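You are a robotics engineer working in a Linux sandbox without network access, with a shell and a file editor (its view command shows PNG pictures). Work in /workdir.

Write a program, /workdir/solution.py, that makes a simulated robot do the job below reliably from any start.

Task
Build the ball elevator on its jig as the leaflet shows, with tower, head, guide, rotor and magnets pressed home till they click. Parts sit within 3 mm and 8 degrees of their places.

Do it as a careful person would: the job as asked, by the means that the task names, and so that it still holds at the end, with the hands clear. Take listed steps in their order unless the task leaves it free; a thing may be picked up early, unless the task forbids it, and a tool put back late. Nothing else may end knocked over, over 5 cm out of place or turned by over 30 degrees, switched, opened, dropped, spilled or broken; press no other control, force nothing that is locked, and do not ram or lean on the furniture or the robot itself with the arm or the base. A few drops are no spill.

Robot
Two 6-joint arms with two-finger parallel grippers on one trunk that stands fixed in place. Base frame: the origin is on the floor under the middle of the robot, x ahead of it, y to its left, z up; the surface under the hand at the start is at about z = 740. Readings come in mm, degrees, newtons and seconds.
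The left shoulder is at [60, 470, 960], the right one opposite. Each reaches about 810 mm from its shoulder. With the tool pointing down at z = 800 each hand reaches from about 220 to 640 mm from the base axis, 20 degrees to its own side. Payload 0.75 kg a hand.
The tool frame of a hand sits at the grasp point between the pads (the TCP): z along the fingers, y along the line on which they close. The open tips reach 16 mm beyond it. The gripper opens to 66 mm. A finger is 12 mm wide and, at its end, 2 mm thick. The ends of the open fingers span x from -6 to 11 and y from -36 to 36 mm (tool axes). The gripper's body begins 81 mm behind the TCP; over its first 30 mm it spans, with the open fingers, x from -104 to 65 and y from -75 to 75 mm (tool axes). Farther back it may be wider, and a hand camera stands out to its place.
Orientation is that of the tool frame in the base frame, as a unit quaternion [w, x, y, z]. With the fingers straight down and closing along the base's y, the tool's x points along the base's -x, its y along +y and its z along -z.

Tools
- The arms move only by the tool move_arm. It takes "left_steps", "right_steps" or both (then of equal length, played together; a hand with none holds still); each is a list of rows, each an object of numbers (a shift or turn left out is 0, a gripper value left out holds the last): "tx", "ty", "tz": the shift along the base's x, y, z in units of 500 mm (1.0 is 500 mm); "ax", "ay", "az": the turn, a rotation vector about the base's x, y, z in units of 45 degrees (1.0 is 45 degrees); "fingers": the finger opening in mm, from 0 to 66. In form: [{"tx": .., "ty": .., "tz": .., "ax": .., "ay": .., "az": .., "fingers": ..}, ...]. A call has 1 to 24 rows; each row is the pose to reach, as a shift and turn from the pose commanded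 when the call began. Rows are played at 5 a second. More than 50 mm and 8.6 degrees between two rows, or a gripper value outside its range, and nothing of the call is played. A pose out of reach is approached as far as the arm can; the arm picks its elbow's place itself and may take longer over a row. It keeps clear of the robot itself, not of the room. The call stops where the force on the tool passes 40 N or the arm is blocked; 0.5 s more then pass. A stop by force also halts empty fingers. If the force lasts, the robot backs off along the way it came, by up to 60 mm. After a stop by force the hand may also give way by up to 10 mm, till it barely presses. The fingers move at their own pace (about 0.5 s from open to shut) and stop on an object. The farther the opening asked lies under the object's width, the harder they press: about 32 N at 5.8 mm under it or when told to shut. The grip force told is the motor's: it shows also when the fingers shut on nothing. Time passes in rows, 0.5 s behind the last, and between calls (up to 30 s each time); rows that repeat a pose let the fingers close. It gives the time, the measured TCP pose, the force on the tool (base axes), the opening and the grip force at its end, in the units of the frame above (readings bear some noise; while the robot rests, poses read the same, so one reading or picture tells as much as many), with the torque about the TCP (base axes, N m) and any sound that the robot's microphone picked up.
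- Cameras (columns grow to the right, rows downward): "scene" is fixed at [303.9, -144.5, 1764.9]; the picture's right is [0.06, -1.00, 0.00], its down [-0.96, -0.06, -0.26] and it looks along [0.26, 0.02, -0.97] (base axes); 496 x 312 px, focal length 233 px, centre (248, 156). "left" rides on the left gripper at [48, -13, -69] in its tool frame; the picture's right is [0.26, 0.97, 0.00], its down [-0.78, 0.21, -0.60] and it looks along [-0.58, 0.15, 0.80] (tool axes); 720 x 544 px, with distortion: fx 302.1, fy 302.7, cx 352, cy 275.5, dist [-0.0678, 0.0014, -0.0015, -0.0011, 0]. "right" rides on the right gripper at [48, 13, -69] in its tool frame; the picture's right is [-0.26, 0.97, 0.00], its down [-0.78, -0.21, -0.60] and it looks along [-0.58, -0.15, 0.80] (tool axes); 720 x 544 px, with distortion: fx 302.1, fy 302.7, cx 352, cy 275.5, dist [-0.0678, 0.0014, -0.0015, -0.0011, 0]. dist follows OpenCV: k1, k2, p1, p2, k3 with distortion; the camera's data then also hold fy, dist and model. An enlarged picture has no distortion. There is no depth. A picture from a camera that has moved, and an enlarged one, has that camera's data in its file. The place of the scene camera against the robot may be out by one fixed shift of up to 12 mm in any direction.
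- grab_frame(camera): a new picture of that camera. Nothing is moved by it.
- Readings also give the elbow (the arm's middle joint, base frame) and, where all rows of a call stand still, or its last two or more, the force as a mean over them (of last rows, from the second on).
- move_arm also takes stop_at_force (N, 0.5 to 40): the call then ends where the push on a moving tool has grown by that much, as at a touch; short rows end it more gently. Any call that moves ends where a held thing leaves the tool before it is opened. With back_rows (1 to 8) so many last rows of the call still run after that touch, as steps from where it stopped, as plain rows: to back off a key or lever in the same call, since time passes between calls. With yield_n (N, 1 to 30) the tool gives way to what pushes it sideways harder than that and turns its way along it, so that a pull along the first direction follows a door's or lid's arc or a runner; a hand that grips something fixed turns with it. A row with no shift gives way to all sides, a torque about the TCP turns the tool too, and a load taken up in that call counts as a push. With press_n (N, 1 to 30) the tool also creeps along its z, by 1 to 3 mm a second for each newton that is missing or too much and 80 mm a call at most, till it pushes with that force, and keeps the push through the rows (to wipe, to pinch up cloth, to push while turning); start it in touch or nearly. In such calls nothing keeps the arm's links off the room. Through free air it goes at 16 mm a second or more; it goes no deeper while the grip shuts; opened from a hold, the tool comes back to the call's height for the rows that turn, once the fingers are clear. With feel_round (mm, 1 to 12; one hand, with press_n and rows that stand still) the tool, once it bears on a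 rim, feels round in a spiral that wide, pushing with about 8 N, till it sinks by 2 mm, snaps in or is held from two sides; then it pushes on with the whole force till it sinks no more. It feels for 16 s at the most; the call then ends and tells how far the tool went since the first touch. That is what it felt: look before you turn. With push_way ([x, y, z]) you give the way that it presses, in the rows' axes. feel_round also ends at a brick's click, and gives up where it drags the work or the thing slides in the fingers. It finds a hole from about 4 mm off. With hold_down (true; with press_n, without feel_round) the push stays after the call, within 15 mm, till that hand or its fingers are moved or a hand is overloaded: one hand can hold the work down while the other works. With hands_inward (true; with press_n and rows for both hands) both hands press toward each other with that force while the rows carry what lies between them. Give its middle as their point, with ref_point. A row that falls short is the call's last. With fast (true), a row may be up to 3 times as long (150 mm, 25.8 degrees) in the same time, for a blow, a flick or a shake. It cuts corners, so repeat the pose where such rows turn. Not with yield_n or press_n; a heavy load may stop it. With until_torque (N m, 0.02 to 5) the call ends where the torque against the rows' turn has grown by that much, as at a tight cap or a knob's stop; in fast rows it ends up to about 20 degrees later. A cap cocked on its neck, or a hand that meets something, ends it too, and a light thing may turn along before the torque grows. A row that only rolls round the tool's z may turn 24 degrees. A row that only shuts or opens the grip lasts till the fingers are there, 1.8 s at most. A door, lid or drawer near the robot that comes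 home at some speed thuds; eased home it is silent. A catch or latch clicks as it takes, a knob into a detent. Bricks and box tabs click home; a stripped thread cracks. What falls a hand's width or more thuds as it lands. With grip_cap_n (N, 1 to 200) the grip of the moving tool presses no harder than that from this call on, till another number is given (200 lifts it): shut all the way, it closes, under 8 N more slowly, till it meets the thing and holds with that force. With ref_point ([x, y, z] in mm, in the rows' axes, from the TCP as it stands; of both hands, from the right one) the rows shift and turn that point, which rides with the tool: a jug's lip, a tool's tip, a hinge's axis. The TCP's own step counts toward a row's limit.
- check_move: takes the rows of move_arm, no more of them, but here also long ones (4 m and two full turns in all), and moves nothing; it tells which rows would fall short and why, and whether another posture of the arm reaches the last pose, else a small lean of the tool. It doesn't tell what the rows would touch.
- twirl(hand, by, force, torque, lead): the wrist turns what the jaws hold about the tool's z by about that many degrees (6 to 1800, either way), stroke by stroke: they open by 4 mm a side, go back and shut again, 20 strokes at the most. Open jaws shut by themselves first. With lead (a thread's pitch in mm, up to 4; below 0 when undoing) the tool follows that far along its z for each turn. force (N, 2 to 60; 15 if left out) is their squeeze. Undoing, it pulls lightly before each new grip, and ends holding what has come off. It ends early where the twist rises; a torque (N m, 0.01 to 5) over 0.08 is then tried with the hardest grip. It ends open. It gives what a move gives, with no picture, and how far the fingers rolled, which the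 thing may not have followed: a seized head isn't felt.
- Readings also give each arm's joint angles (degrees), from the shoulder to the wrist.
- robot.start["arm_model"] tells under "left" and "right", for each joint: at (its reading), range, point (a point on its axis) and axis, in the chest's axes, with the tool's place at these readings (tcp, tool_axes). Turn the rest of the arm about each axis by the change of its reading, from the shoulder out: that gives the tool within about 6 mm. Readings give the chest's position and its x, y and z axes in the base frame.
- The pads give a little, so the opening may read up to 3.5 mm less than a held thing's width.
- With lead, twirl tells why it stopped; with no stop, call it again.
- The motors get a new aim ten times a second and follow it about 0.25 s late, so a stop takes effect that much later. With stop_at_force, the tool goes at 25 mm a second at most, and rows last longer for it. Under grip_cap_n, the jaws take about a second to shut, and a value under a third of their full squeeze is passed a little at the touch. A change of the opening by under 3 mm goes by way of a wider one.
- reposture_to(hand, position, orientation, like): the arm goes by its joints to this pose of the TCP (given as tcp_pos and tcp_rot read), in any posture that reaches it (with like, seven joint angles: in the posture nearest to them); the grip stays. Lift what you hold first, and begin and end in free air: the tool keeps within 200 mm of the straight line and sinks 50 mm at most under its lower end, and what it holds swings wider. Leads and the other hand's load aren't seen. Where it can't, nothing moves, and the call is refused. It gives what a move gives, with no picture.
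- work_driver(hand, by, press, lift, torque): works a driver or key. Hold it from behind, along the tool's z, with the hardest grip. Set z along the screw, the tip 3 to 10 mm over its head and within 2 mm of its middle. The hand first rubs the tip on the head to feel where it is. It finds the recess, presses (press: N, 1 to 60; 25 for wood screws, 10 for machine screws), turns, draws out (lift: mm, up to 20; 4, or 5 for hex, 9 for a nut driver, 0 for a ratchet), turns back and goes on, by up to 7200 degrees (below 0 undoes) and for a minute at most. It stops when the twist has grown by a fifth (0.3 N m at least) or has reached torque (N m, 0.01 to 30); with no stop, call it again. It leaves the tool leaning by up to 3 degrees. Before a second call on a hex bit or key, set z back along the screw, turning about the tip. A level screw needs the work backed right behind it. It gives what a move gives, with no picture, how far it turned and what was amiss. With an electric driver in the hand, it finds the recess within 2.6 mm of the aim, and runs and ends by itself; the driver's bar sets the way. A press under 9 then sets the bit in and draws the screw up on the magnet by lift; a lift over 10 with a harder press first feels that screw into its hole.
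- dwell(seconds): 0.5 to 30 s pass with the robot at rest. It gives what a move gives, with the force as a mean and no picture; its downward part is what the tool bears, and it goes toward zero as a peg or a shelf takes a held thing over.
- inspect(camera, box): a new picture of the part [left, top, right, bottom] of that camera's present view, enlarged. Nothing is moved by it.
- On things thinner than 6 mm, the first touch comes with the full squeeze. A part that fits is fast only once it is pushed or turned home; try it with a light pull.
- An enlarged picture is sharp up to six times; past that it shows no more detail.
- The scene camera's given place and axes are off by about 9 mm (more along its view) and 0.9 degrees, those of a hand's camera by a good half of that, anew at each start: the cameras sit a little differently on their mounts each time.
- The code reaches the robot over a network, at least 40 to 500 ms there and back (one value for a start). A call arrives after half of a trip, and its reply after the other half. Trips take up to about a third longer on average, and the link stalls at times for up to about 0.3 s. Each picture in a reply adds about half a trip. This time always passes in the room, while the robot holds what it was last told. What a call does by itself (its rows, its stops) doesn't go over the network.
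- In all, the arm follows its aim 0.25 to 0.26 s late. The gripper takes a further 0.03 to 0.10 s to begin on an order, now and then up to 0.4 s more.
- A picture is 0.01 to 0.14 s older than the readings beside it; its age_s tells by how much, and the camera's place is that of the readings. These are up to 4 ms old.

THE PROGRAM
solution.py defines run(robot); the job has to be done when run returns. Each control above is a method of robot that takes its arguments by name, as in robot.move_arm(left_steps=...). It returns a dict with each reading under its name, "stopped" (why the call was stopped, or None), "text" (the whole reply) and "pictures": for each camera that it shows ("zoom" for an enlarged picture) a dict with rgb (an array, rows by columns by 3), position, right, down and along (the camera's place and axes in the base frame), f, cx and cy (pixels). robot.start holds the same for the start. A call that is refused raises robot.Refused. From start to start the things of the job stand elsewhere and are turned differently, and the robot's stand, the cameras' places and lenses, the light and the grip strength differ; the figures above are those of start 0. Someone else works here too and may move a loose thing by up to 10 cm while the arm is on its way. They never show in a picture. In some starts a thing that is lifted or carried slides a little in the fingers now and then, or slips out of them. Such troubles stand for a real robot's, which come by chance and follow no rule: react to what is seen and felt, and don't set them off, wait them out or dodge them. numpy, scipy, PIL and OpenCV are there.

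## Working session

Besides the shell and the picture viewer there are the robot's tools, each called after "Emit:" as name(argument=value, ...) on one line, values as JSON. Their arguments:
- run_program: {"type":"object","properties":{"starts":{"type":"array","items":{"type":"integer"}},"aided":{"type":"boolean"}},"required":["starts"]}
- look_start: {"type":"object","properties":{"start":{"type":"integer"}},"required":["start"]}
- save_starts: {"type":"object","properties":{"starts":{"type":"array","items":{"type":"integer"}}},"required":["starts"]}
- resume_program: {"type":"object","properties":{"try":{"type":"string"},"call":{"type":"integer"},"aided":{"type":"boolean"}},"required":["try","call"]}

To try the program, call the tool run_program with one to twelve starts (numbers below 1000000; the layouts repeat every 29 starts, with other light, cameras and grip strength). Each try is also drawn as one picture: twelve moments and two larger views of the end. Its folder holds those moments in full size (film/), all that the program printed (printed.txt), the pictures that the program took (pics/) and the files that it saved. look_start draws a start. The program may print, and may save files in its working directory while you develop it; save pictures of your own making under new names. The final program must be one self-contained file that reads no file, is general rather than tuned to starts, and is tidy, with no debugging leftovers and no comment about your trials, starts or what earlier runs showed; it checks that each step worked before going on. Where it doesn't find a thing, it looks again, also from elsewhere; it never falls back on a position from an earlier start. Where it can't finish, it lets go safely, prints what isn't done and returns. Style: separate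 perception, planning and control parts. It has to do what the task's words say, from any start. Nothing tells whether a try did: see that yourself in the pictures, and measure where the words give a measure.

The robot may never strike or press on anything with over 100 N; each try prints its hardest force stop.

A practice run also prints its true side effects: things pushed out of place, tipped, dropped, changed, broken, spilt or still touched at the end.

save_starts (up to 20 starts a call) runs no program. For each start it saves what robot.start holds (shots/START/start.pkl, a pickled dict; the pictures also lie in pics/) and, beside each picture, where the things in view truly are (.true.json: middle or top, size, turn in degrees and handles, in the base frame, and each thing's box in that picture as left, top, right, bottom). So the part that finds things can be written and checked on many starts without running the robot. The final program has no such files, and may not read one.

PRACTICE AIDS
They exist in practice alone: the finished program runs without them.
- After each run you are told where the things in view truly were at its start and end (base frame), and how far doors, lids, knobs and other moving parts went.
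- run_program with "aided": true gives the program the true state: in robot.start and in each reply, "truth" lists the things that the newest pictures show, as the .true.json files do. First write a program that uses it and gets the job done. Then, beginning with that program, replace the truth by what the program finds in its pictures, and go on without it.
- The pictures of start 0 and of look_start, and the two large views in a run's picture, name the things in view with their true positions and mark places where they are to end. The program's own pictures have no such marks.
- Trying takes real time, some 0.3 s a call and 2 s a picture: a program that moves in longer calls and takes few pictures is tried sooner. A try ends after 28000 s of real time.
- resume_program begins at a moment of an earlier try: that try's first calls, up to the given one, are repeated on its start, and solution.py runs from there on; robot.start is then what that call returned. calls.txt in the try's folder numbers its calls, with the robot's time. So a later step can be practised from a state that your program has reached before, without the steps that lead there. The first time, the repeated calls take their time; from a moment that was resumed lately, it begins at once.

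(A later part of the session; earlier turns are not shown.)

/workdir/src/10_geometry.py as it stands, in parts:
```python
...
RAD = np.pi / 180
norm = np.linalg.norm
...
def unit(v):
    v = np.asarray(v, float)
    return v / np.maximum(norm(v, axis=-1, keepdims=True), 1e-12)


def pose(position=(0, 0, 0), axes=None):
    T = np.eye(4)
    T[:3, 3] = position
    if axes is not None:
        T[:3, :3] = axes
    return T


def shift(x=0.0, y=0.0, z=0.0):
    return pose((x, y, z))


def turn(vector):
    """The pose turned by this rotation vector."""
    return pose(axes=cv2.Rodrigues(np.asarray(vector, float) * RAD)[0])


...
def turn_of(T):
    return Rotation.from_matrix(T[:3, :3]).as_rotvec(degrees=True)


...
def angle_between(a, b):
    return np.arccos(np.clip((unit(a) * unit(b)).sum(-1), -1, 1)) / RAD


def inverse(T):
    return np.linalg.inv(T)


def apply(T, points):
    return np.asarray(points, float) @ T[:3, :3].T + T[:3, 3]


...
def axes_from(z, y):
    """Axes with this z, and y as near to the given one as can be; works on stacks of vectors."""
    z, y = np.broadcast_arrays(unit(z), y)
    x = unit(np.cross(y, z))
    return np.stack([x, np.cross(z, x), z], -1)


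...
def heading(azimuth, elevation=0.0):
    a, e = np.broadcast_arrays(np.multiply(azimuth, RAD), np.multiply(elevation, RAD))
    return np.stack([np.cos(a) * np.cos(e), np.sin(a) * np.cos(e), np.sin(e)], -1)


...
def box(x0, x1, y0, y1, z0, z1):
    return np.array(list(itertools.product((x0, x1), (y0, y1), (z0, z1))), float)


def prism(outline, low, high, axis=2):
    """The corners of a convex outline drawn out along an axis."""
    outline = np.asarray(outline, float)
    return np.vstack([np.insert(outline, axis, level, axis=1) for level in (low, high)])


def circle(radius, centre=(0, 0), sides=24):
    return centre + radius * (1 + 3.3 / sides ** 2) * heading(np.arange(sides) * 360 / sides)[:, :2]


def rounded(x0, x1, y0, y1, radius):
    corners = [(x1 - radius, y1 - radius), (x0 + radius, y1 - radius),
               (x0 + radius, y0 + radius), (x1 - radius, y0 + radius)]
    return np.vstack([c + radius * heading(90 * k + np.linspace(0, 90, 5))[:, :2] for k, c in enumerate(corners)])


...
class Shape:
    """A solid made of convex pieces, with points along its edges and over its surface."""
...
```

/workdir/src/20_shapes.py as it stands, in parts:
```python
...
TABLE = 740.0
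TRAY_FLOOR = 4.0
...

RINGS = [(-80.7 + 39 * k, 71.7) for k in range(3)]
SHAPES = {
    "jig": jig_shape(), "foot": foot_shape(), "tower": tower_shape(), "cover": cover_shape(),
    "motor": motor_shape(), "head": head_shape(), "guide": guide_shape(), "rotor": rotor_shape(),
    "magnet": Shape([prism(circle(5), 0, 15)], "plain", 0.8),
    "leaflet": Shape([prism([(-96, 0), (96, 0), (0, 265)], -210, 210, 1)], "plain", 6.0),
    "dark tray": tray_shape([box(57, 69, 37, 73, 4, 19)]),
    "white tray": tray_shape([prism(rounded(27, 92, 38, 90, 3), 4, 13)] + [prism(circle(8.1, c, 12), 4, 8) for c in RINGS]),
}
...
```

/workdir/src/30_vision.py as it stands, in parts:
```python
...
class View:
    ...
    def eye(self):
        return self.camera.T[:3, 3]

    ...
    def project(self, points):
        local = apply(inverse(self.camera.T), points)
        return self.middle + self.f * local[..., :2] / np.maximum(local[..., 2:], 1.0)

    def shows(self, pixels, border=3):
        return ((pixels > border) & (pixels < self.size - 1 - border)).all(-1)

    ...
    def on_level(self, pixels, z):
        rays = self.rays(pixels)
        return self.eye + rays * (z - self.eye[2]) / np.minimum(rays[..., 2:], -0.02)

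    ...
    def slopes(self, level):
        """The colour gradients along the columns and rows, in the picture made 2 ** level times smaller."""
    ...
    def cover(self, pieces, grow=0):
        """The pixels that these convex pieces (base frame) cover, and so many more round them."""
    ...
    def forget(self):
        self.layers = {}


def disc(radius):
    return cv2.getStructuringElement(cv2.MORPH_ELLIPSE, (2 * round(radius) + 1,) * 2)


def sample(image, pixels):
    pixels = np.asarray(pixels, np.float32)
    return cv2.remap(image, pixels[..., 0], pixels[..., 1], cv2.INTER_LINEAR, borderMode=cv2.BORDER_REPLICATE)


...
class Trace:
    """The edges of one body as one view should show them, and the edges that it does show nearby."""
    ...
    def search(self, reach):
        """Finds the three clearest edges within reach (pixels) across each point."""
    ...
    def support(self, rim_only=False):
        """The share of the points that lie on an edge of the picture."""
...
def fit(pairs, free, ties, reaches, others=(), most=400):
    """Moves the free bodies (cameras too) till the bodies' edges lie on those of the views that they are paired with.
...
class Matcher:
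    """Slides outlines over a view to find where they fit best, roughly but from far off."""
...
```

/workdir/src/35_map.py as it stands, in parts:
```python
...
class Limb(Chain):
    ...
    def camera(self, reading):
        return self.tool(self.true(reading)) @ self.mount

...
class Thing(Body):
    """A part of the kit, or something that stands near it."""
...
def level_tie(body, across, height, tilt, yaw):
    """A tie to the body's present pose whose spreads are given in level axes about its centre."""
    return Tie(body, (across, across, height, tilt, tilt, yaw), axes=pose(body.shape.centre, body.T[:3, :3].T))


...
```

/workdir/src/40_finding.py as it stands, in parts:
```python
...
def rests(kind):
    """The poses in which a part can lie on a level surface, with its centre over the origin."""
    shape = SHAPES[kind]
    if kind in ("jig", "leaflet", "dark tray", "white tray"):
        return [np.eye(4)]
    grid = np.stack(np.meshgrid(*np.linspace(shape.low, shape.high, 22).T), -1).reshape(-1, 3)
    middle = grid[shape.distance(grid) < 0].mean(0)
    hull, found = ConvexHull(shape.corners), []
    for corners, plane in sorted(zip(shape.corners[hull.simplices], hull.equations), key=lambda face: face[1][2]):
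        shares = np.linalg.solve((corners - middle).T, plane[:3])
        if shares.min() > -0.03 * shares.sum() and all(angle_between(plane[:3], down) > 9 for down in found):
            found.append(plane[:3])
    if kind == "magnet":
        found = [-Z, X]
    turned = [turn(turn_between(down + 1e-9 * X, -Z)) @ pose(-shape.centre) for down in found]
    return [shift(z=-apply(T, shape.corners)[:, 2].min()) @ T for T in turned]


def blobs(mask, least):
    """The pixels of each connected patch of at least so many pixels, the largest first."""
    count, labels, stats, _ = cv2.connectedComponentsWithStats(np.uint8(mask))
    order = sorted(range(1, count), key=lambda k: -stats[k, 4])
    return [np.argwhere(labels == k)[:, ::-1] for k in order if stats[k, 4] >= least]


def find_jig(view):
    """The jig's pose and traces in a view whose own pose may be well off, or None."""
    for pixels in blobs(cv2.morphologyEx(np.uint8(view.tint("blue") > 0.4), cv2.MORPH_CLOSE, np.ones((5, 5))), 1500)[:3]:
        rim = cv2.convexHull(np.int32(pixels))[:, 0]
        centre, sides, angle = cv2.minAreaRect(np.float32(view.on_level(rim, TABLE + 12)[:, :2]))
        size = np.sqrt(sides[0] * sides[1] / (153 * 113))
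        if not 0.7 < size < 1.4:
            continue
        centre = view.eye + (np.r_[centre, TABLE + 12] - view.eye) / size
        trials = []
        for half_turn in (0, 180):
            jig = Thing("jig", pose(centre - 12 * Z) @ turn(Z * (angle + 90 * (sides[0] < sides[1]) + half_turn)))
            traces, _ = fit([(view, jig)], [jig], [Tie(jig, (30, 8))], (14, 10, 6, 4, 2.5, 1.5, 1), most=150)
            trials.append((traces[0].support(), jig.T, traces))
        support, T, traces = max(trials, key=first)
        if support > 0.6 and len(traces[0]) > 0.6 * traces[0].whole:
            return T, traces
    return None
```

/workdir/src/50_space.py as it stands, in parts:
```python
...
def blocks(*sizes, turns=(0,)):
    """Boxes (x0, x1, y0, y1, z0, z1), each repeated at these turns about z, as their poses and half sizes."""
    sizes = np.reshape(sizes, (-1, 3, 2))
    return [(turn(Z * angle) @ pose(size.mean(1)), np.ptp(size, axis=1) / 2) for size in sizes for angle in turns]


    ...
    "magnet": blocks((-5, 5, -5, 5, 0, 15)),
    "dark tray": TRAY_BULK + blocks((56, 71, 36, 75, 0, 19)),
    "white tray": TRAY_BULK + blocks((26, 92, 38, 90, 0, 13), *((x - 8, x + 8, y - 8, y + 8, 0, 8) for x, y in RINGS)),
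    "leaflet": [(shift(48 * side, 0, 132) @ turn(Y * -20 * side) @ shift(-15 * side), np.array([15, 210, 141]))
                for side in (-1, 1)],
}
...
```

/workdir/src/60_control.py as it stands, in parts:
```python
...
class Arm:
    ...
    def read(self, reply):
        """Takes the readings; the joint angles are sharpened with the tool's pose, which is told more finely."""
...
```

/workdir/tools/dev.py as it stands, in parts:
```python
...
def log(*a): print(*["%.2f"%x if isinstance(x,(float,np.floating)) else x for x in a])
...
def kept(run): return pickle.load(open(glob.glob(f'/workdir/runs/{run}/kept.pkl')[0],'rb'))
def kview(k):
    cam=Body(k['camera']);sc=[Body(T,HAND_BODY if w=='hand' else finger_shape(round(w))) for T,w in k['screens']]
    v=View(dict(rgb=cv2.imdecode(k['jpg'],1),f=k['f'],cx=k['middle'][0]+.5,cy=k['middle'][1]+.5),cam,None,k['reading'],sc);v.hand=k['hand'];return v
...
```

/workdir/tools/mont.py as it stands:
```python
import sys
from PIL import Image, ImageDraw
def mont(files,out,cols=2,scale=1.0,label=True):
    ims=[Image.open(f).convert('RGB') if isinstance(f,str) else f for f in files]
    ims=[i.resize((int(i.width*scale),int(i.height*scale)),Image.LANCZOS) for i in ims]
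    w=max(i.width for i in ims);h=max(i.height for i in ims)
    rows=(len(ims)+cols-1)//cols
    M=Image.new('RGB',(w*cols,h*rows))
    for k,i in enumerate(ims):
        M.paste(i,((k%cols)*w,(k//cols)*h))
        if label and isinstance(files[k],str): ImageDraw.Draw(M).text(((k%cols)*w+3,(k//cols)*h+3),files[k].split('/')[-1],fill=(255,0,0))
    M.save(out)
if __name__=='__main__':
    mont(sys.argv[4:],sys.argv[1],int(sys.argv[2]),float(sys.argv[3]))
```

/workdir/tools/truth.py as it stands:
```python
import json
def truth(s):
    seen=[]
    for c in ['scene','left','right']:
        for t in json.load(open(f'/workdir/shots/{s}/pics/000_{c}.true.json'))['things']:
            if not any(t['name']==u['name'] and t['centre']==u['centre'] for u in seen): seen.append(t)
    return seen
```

View /workdir/tmp/a.png

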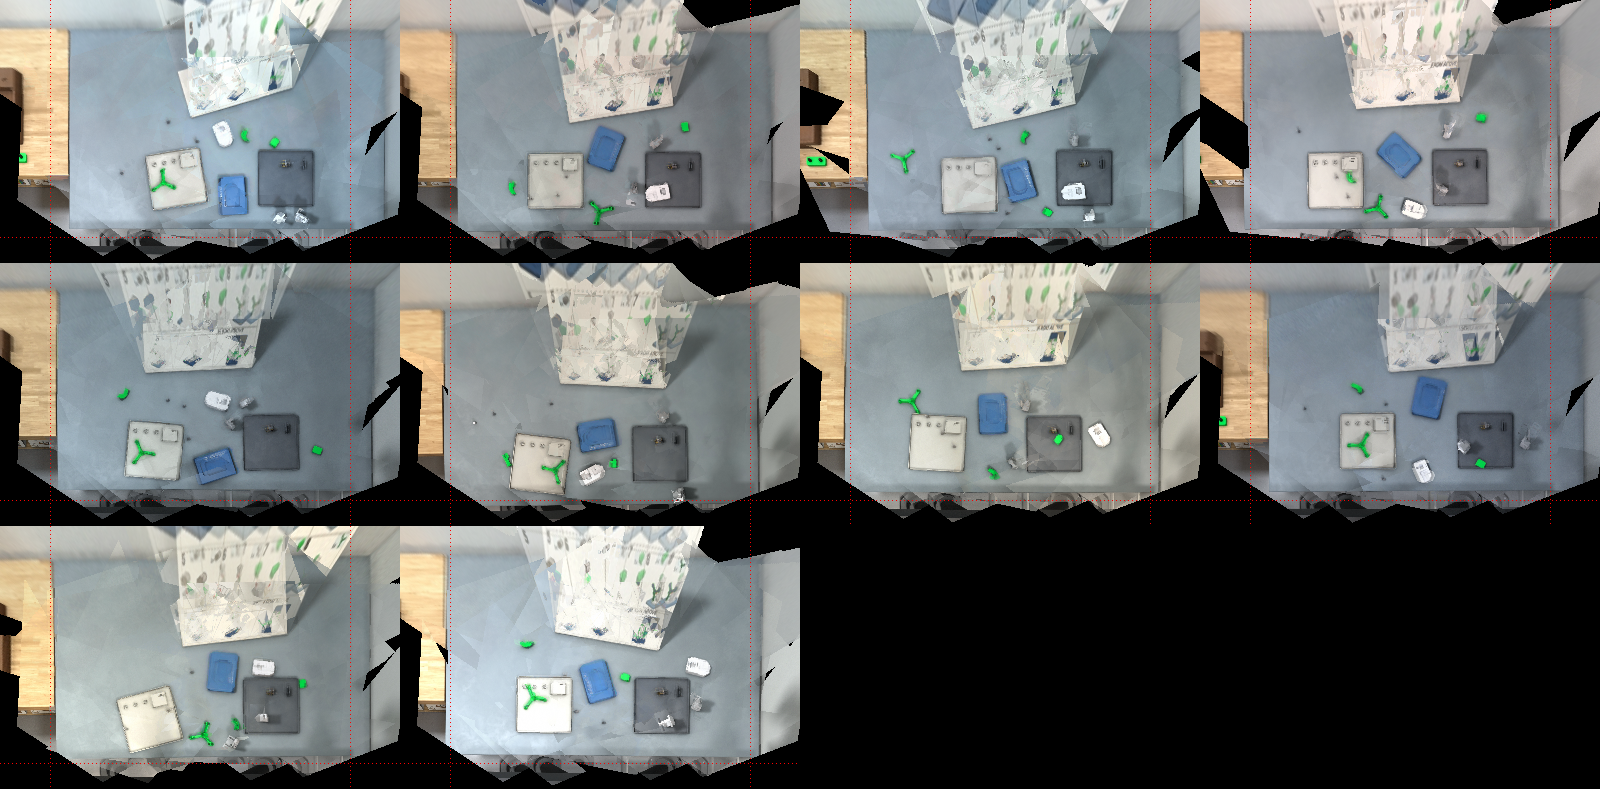

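View /workdir/tmp/b.png

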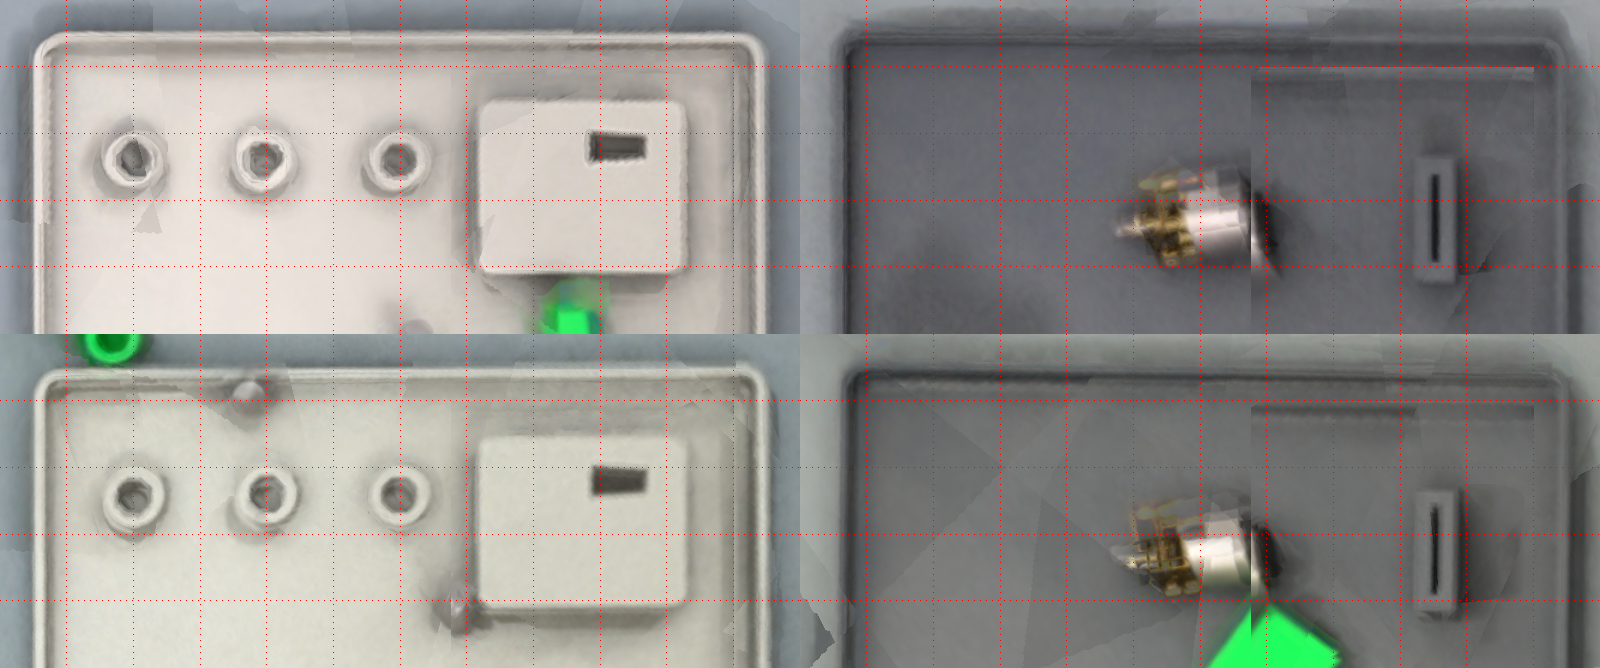

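```bash
cd /workdir && python3 - <<'EOF'
p='/workdir/src/20_shapes.py';s=open(p).read()
s=s.replace("RINGS = [(-80.7 + 39 * k, 71.7) for k in range(3)]","RINGS = [(-80, 72), (-40, 72), (0, 72)]")
s=s.replace('''prism([(-96, 0), (96, 0), (0, 265)], -210, 210, 1)], "plain", 6.0),''','''prism([(-96, 0), (96, 0), (38, 265)], -210, 210, 1)], "plain", 6.0),
    "table": Shape([box(-400, 400, -625, 625, -25, 0)], "plain", 20.0),''')
s=s.replace("box(57, 69, 37, 73, 4, 19)","box(64, 77, 35.5, 73, 4, 19)").replace("rounded(27, 92, 38, 90, 3)","rounded(24, 86, 38, 90, 4)").replace("circle(8.1, c, 12), 4, 8)","circle(9, c, 12), 4, 9)")
open(p,'w').write(s)
p='/workdir/src/50_space.py';s=open(p).read()
s=s.replace("blocks((56, 71, 36, 75, 0, 19))","blocks((64, 77, 35.5, 73, 0, 19))").replace("blocks((26, 92, 38, 90, 0, 13), *((x - 8, x + 8, y - 8, y + 8, 0, 8) for x, y in RINGS))","blocks((24, 86, 38, 90, 0, 13), *((x - 8, x + 8, y - 8, y + 8, 0, 9) for x, y in RINGS))")
s=s.replace('''    "leaflet": [(shift(48 * side, 0, 132) @ turn(Y * -20 * side) @ shift(-15 * side), np.array([15, 210, 141]))
                for side in (-1, 1)],''','''    "leaflet": [(shift(-29, 0, 132) @ turn(Y * 27) @ shift(15), np.array([20, 214, 152]))],
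    "table": blocks((-600, 400, -700, -615, 0, 900), (390, 500, -700, 900, 0, 900), (-200, 400, 740, 1200, 0, 150)),''')
open(p,'w').write(s)
p='/workdir/src/40_finding.py';s=open(p).read()
s=s.replace('''    if kind in ("jig", "leaflet", "dark tray", "white tray"):
        return [np.eye(4)]
''','')
s=s.replace("        if not 0.7 < size < 1.4:","        if not 0.8 < size < 1.25:")
s=s.replace("if support > 0.6 and len(traces[0]) > 0.6 * traces[0].whole:","if support > 0.75 and len(traces[0]) > 0.6 * traces[0].whole and angle_between(T[:3, 2], Z) < 10:")
s=s.rstrip('\n')+'''


def oblong_edges(half_x, half_y, count):
    """Points along the sides of a level oblong, and the sides' directions."""
    corners = np.array([(-1, -1, 0), (1, -1, 0), (1, 1, 0), (-1, 1, 0)]) * (half_x, half_y, 0)
    ways = np.repeat(np.roll(corners, -1, 0) - corners, count, 0)
    return np.repeat(corners, count, 0) + ways * np.tile((np.arange(count) + 0.5) / count, 4)[:, None], unit(ways)


def find_leaflet(views):
    """The leaflet's stand, which faces the robot from behind the kit."""
    points, ways = oblong_edges(148.5, 210, 12)
    face = shift(-29, 0, 132.5) @ turn(Y * -63.2)
    weights = np.exp(-apply(face, points)[:, 2] / 150)
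    places = np.float32(list(itertools.product(range(620, 980, 8), range(-400, 400, 8), [TABLE])))
    matchers, trials = [Matcher(view, "plain", view.f / 75) for view in views], []
    for yaw in range(-42, 43, 3):
        T = turn(Z * yaw) @ face
        scores = sum(matcher.scores(places[:, None] + apply(T, points), ways @ T[:3, :3].T) for matcher in matchers) @ weights
        trials.append((scores.max(), pose(places[scores.argmax()]) @ turn(Z * yaw)))
    leaflet = Thing("leaflet", max(trials, key=first)[1])
    fit([(view, leaflet) for view in views], [leaflet], [level_tie(leaflet, 10, 0.01, 0.01, 3)], (12, 8, 5), most=100)
    return leaflet


class Plan:
    """The edges that many views agree on at one level, as seen from above."""

    CELL, BINS, LOW, SIZE = 5.0, 16, np.array([-100.0, -900.0]), (280, 360)

    def __init__(self, views, z):
        cells = np.insert(np.moveaxis(np.indices(self.SIZE), 0, -1) * self.CELL + self.LOW, 2, z, axis=-1)
        self.maps, count = np.zeros((self.BINS,) + self.SIZE, np.float32), np.full(self.SIZE, 0.5, np.float32)
        for view in views:
            matcher, pixels = Matcher(view, "plain", view.f / 90), view.project(cells)
            seen = view.shows(pixels) & (norm(cells - view.eye, axis=-1) < 700)
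            seen[seen] = ~view.cover(view.screens[0].pieces, 10)[tuple(np.int32(pixels[seen]).T[::-1])]
            count += seen
            for k in range(self.BINS):
                self.maps[k][seen] += matcher.scores(cells[seen], heading(180 * k / self.BINS))
        self.maps /= count

    def find(self, half_x, half_y, yaws, taken=()):
        """The score and the pose on the table of the best oblong of this size, away from those already taken."""
        points, ways = oblong_edges(half_x, half_y, 24)
        centres = np.moveaxis(np.indices(self.SIZE), 0, -1) * self.CELL + self.LOW
        allowed = np.all([norm(centres - T[:2, 3], axis=-1) > 1.9 * half_x for T in taken], 0)
        trials = []
        for yaw in yaws:
            steps = np.rint(apply(turn(Z * yaw), points)[:, :2] / self.CELL).astype(int)
            bins = np.rint((np.arctan2(ways[:, 1], ways[:, 0]) / RAD + yaw) / 180 * self.BINS).astype(int) % self.BINS
            sides = [sum(np.roll(self.maps[k], -step, (0, 1)) for k, step in zip(bins[i:i + 24], steps[i:i + 24]))
                     for i in range(0, 96, 24)]
            scores = np.sqrt(np.array(sides) / 24).mean(0) ** 2 * allowed
            trials.append((scores.max(), shift(*centres.reshape(-1, 2)[scores.argmax()], TABLE) @ turn(Z * yaw)))
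        return max(trials, key=first)


def total_support(views, body):
    traces = [trace for trace in (Trace(view, body) for view in views) if len(trace) >= 8]
    for trace in traces:
        trace.search(4)
    return sum(trace.support() * len(trace) for trace in traces) / max(1, sum(map(len, traces)))


def find_furniture(views):
    """The table and the trays."""
    found = [Thing("table", Plan(views, TABLE).find(400, 625, np.arange(-2, 2.1, 0.5))[1])]
    plan, places = Plan(views, TABLE + 8), []
    for _ in range(2):
        score, T = plan.find(109, 109, range(0, 90, 2), places)
        log("tray", score)
        if score > 0.25:
            places.append(T)

    def brightness(T):
        floor = apply(T, oblong_edges(60, 60, 10)[0])
        return np.median(np.concatenate([sample(view.rgb, view.project(floor)[None])[0][view.shows(view.project(floor))]
                                         for view in views]))

    for kind, T in zip(("white tray", "dark tray"), sorted(places, key=brightness, reverse=True)):
        near = sorted(views, key=lambda view: norm(view.on_level(view.size / 2, TABLE) - T[:3, 3]))[:5]
        tray = Thing(kind, T)
        fit([(view, tray) for view in near], [tray], [level_tie(tray, 10, 0.01, 0.01, 3)], (6, 4, 2.5, 1.5), most=150)
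        found.append(max((Thing(kind, tray.T @ turn(Z * yaw)) for yaw in range(0, 360, 90)),
                         key=lambda turned: total_support(near, turned)))
        for view in near:
            view.forget()
    return found


def level_at(point, things):
    """The height of the table or tray under a point."""
    over = [np.abs(apply(inverse(thing.T), point)[:2]).max() < 109 for thing in things if "tray" in thing.kind]
    return TABLE + TRAY_FLOOR * any(over)


def strange_edges(view, things):
    """The edge pixels on the table that these things and the robot's own fingers don't account for."""
    gx, gy = view.slopes(0)
    scale = view.f / (view.eye[2] - TABLE)
    strength = np.sqrt((gx * gx + gy * gy).mean(-1))
    light = cv2.blur(view.rgb.mean(-1, dtype=np.float32), (15, 15))
    least = 2.6 * np.median(strength[::4, ::4]) + 0.4 + 0.009 * light
    hidden = view.cover([piece for screen in view.screens for piece in screen.pieces], view.f / 45)
    for thing in things:
        if thing.kind == "table":
            ground = apply(inverse(thing.T), view.on_level(np.moveaxis(np.indices(view.size // 4), 0, -1) * 4 + 1.5, TABLE))
            hidden |= np.kron((np.abs(ground[..., :2]) > (388, 610)).any(-1).T, np.ones((4, 4), bool))
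        elif "tray" in thing.kind:
            for T in (thing.T @ turn(Z * yaw) for yaw in range(0, 360, 90)):
                band = view.cover([apply(T, box(98, 119, -112, 112, 0, 11))])
                ends = apply(T, [(109, -110, 6), (109, 110, 6)]) - view.eye
                across = unit((np.cross(*ends) @ view.camera.T[:3, :3])[:2])
                along = gx[band] * across[1] - gy[band] * across[0]
                strength[band] = np.minimum(strength[band], 1.3 * np.sqrt((along * along).mean(-1)) - 0.2 * strength[band])
                hidden |= view.cover([apply(T, box(103, 113, 103, 113, 0, 11))], scale)
            holders = [apply(thing.T, piece) for piece in thing.shape.pieces if np.abs(piece[:, :2]).max() < 100]
            hidden |= view.cover(holders, 1.5 * scale + 2)
        else:
            hidden |= view.cover(thing.pieces, 3 + scale * (10 if thing.kind == "leaflet" else 2))
    return (strength > least) & ~hidden, strength / least


def find_spots(view, things):
    """Where something unknown lies: for each patch of strange edges its place, its size and how marked it is."""
    edges, strength = strange_edges(view, things)
    spots = []
    for pixels in blobs(cv2.morphologyEx(np.uint8(edges), cv2.MORPH_CLOSE, disc(3)), 12):
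        middle, radius = cv2.minEnclosingCircle(np.float32(pixels))
        place = view.on_level(middle, TABLE + 10)
        scale = view.f / ((place - view.eye) @ view.camera.T[:3, 2])
        weight = np.clip(strength[pixels[:, 1], pixels[:, 0]] - 1, 0, 2).sum() / scale
        if weight > 6 and norm(place - view.eye) < 520:
            spots.append((view.on_level(middle, TABLE + np.clip(0.6 * radius / scale, 10, 25)), radius / scale, weight))
    return spots

'''
open(p,'w').write(s)
EOF
cat >> tools/dev.py <<'EOF'
NAMES={'elevator jig':'jig','elevator foot':'foot','motor cover':'cover','gear motor':'motor','elevator tower':'tower','chute head':'head','curved ball guide':'guide','three-armed rotor':'rotor','rod magnet':'magnet','elevator parts tray':'dark tray','rotor parts tray':'white tray','ball elevator leaflet':'leaflet'}
def mytruth(D):
    tj=[t for t in D['truth'] if 'jig' in t['name']][0];J=D['jig'];W=pose([*J[:2,3],740],axes_from(Z,J[:3,1]))@inverse(pose([*tj['centre'][:2],740])@turn(Z*tj['yaw']))
    return [(NAMES[t['name']],apply(W,t['centre']),t['yaw']+turn_of(W)[2],t['tilt']) for t in D['truth'] if t['name'] in NAMES]
EOF
cat > tmp/t.py <<'EOF'
exec(open('/workdir/tools/dev.py').read())
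for s in range(10):
    D=kept(f'01[56]_start{s}');V=[kview(k) for k in D['kept'] if k['tag']=='survey'];TT=mytruth(D);t0=time.time()
    lf=find_leaflet([kview(k) for k in D['kept'] if k['tag']=='leaflet']);t1=time.time();log=lambda*a:print('%.2f'%a[1],end=' ')
    F=find_furniture(V)+[lf];print(s,'%.1f %.1f'%(t1-t0,time.time()-t1),F[0].T[:2,3],end=' ')
    for f in F[1:]:
        t=[t for t in TT if t[0]==f.kind][0];print((f.T[:2,3]-t[1][:2]).round(),round((turn_of(f.T)[2]-t[2]+180)%360-180),end=' ')
    F.append(Thing('jig',D['jig']));S=[x for v in V for x in find_spots(v,F)];P=[t for t in TT if t[0] not in('jig','leaflet') and 'tray' not in t[0]]
    print('\n   magnets',[[round(x[2]) for x in S if norm((x[0]-t[1])[:2])<12] for t in P if t[0]=='magnet'],'false',sorted([round(x[2]) for x in S if min(norm((x[0]-t[1])[:2])-SHAPES[t[0]].radius for t in P)>25])[::-1])
    if s==6: mont([Image.fromarray(np.where(strange_edges(v,F)[0][...,None],np.uint8([255,0,0]),v.rgb)) for v in V],'tmp/a.png',4,.6)
EOF
export OMP_NUM_THREADS=1 OPENBLAS_NUM_THREADS=1; time python3 tmp/t.py
```

```text
0.67 0.60 0 2.8 2.4 [ 635. -105.] [0. 2.] 1 [-2. -1.] -1 [ 3. -1.] 90 Traceback (most recent call last):
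  File "/workdir/tmp/t.py", line 8, in <module>
    F.append(Thing('jig',D['jig']));S=[x for v in V for x in find_spots(v,F)];P=[t for t in TT if t[0] not in('jig','leaflet') and 'tray' not in t[0]]
                                                             ~~~~~~~~~~^^^^^
  File "/workdir/src/40_finding.py", line 189, in find_spots
    edges, strength = strange_edges(view, things)
                      ~~~~~~~~~~~~~^^^^^^^^^^^^^^
  File "/workdir/src/40_finding.py", line 171, in strange_edges
    hidden |= np.kron((np.abs(ground[..., :2]) > (388, 610)).any(-1).T, np.ones((4, 4), bool))
ValueError: operands could not be broadcast together with shapes (546,720) (544,720) (546,720) 

real	0m6.164s
user	0m5.365s
sys	0m0.796s
```

View /workdir/tmp/a.png

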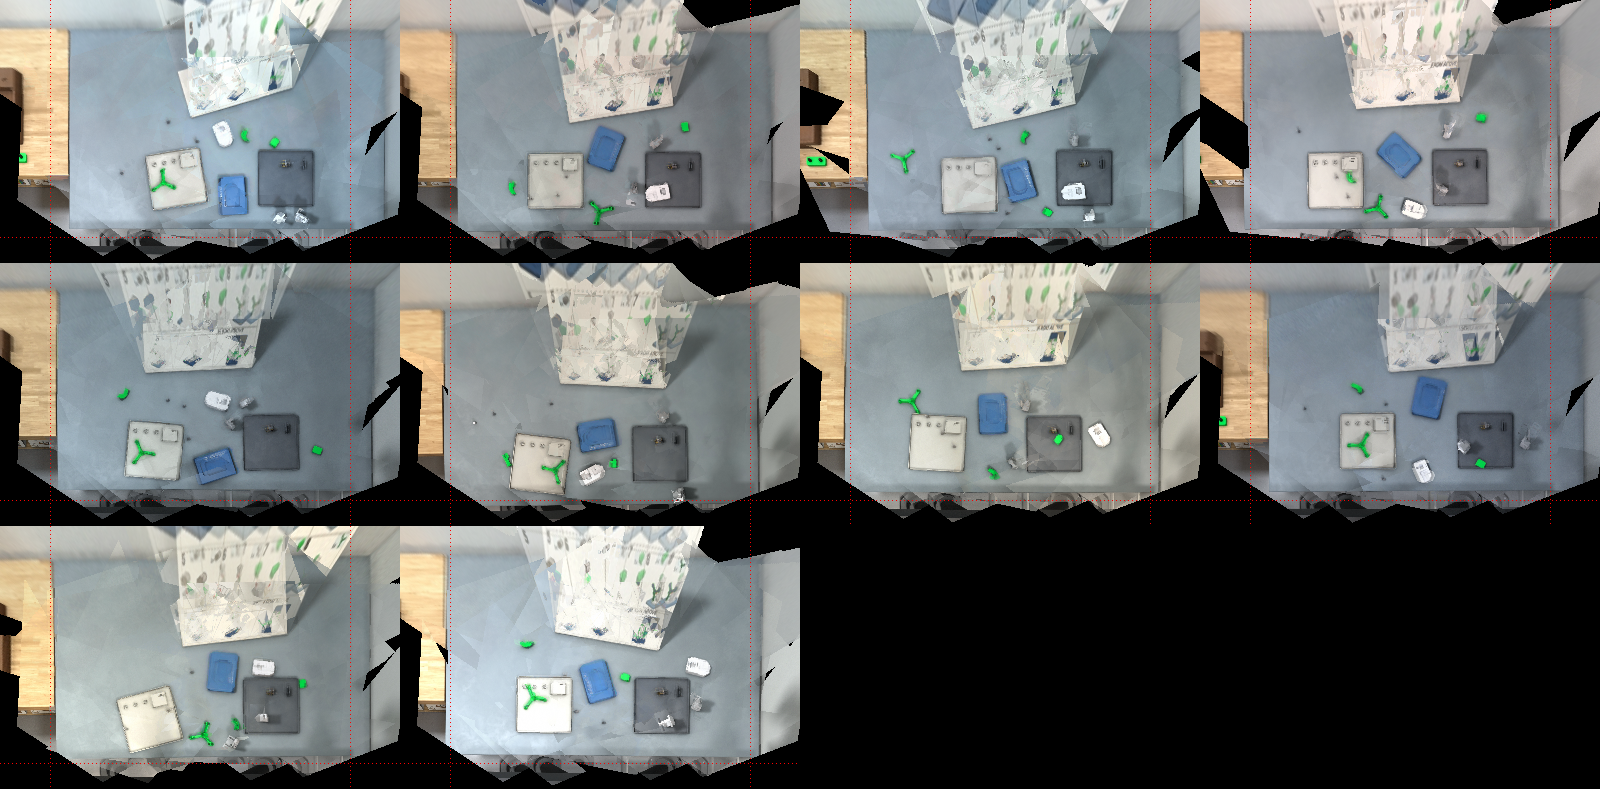

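```bash
cd /workdir && python3 - <<'EOF'
p='/workdir/src/40_finding.py';s=open(p).read()
s=s.replace("hidden |= np.kron((np.abs(ground[..., :2]) > (388, 610)).any(-1).T, np.ones((4, 4), bool))","hidden |= cv2.resize(np.uint8((np.abs(ground[..., :2]) > (388, 610)).any(-1).T), tuple(view.size)) > 0")
open(p,'w').write(s)
EOF
export OMP_NUM_THREADS=1 OPENBLAS_NUM_THREADS=1; rm tmp/a.png; time python3 tmp/t.py
```

```text
0.67 0.60 0 2.9 1.9 [ 635. -105.] [0. 2.] 1 [-2. -1.] -1 [ 3. -1.] 90 
   magnets [[260, 321, 227, 377, 269], [352, 366, 308, 468, 527], [536, 410, 298, 334]] false [801, 596, 331, 306, 246, 210, 204, 190, 147, 144, 127, 122, 118, 111, 111, 99, 88, 87, 85, 77, 75, 71, 68, 59, 45, 41, 39, 28, 27, 26, 24, 20, 19, 17, 16, 15, 14, 12, 11, 8, 8, 8]
0.65 0.58 1 1.6 1.5 [630. -55.] [-3. -0.] 0 [ 0. -4.] 0 [3. 3.] 90 
   magnets [[465, 363, 424, 114, 509], [539, 317, 309, 75], [43, 389, 448, 459, 178, 228]] false [888, 785, 698, 571, 323, 310, 191, 180, 165, 152, 140, 116, 115, 113, 110, 74, 69, 32, 27, 25, 25, 24, 23, 22, 19, 15, 14, 10, 9, 9, 9, 8, 7, 6]
0.65 0.61 2 1.5 1.6 [635. -95.] [0. 2.] -1 [-2. -1.] -1 [ 3. -2.] 89 
   magnets [[262, 550], [348, 207, 386, 519], [331, 336, 390]] false [1104, 997, 727, 453, 384, 377, 375, 242, 218, 211, 177, 157, 103, 90, 69, 65, 57, 42, 39, 37, 37, 37, 36, 32, 31, 25, 19, 19, 16, 15, 15, 13, 13, 11, 9, 9, 7, 7, 6]
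0.67 0.65 3 1.6 1.5 [640.   0.] [1. 1.] 0 [ 5. -0.] -1 [ 2. -1.] 90 
   magnets [[562, 497, 603, 600], [610, 497, 706], [372, 433, 680]] false [1129, 649, 572, 498, 425, 313, 262, 221, 126, 119, 118, 105, 104, 99, 93, 79, 78, 72, 66, 61, 61, 60, 46, 38, 34, 29, 28, 27, 26, 21, 20, 20, 17, 17, 16, 15, 14, 13, 13, 13, 12, 11, 10, 10, 10, 10, 9, 9, 9, 7, 7, 7, 7, 6, 6]
0.66 0.60 4 1.5 1.5 [645. -55.] [ 0. -0.] 0 [-4. -3.] -1 [ 6. -4.] 90 
   magnets [[316, 304, 205, 455], [238, 291, 88, 294], [280, 315, 215, 343]] false [995, 959, 351, 232, 223, 203, 180, 102, 84, 80, 58, 49, 28, 28, 25, 24, 22, 21, 16, 16, 15, 13, 13, 12, 10, 9, 8, 8, 7, 6, 6]
0.59 0.59 5 1.6 1.6 [585.   0.] [2. 0.] -1 [-1. -2.] -1 [ 2. -5.] 90 
   magnets [[440], [342, 290, 307, 591], [447, 347, 324, 688]] false [1048, 436, 336, 305, 293, 273, 226, 219, 193, 126, 126, 119, 117, 105, 77, 69, 69, 55, 51, 49, 44, 37, 36, 29, 25, 18, 17, 17, 16, 15, 12, 11, 11, 10, 9, 9, 7, 7]
0.64 0.64 6 1.6 1.5 [635.  -5.] [-1.  1.] 0 [ 1. -2.] 0 [ 2. -0.] 90 
   magnets [[433, 350, 428, 330, 542], [311, 209], [146, 261]] false [3398, 969, 487, 306, 285, 199, 135, 121, 119, 113, 76, 74, 66, 56, 52, 50, 43, 40, 38, 35, 32, 26, 25, 24, 22, 18, 16, 16, 15, 13, 11, 11, 11, 10, 8, 7, 7, 7, 6]
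0.64 0.58 7 1.5 1.6 [ 640. -100.] [0. 0.] 0 [ 1. -2.] 0 [3. 2.] 90 
   magnets [[353, 351, 367, 354, 331], [410, 293, 603], [334, 507]] false [699, 494, 410, 291, 285, 188, 180, 159, 135, 121, 84, 80, 72, 68, 66, 66, 64, 63, 52, 45, 45, 32, 31, 26, 25, 20, 19, 19, 18, 15, 14, 14, 13, 11, 10, 7, 7]
0.65 0.62 8 1.6 1.6 [625. -45.] [-1.  3.] 0 [-1.  1.] -1 [ 2. -0.] 90 
   magnets [[374, 223, 185, 314, 421], [320, 336, 274, 580], [462, 305, 80]] false [1372, 1080, 1011, 662, 616, 401, 362, 271, 203, 149, 144, 132, 127, 102, 86, 49, 48, 39, 34, 22, 21, 17, 16, 15, 14, 14, 13, 13, 12, 10, 10, 9, 8, 6, 6]
0.68 0.63 9 1.5 1.4 [635. -10.] [-1.  0.] 0 [-1.  0.] 0 [ 4. -2.] 89 
   magnets [[111, 139, 324, 412], [574, 423, 372, 447, 692, 573], [412, 274, 546, 206]] false [1444, 842, 747, 725, 492, 399, 387, 262, 252, 177, 155, 128, 84, 72, 70, 69, 45, 30, 30, 24, 23, 21, 20, 16, 15, 15, 14, 12, 10, 8, 8, 6]
real	0m42.937s
user	0m42.115s
sys	0m0.925s
```

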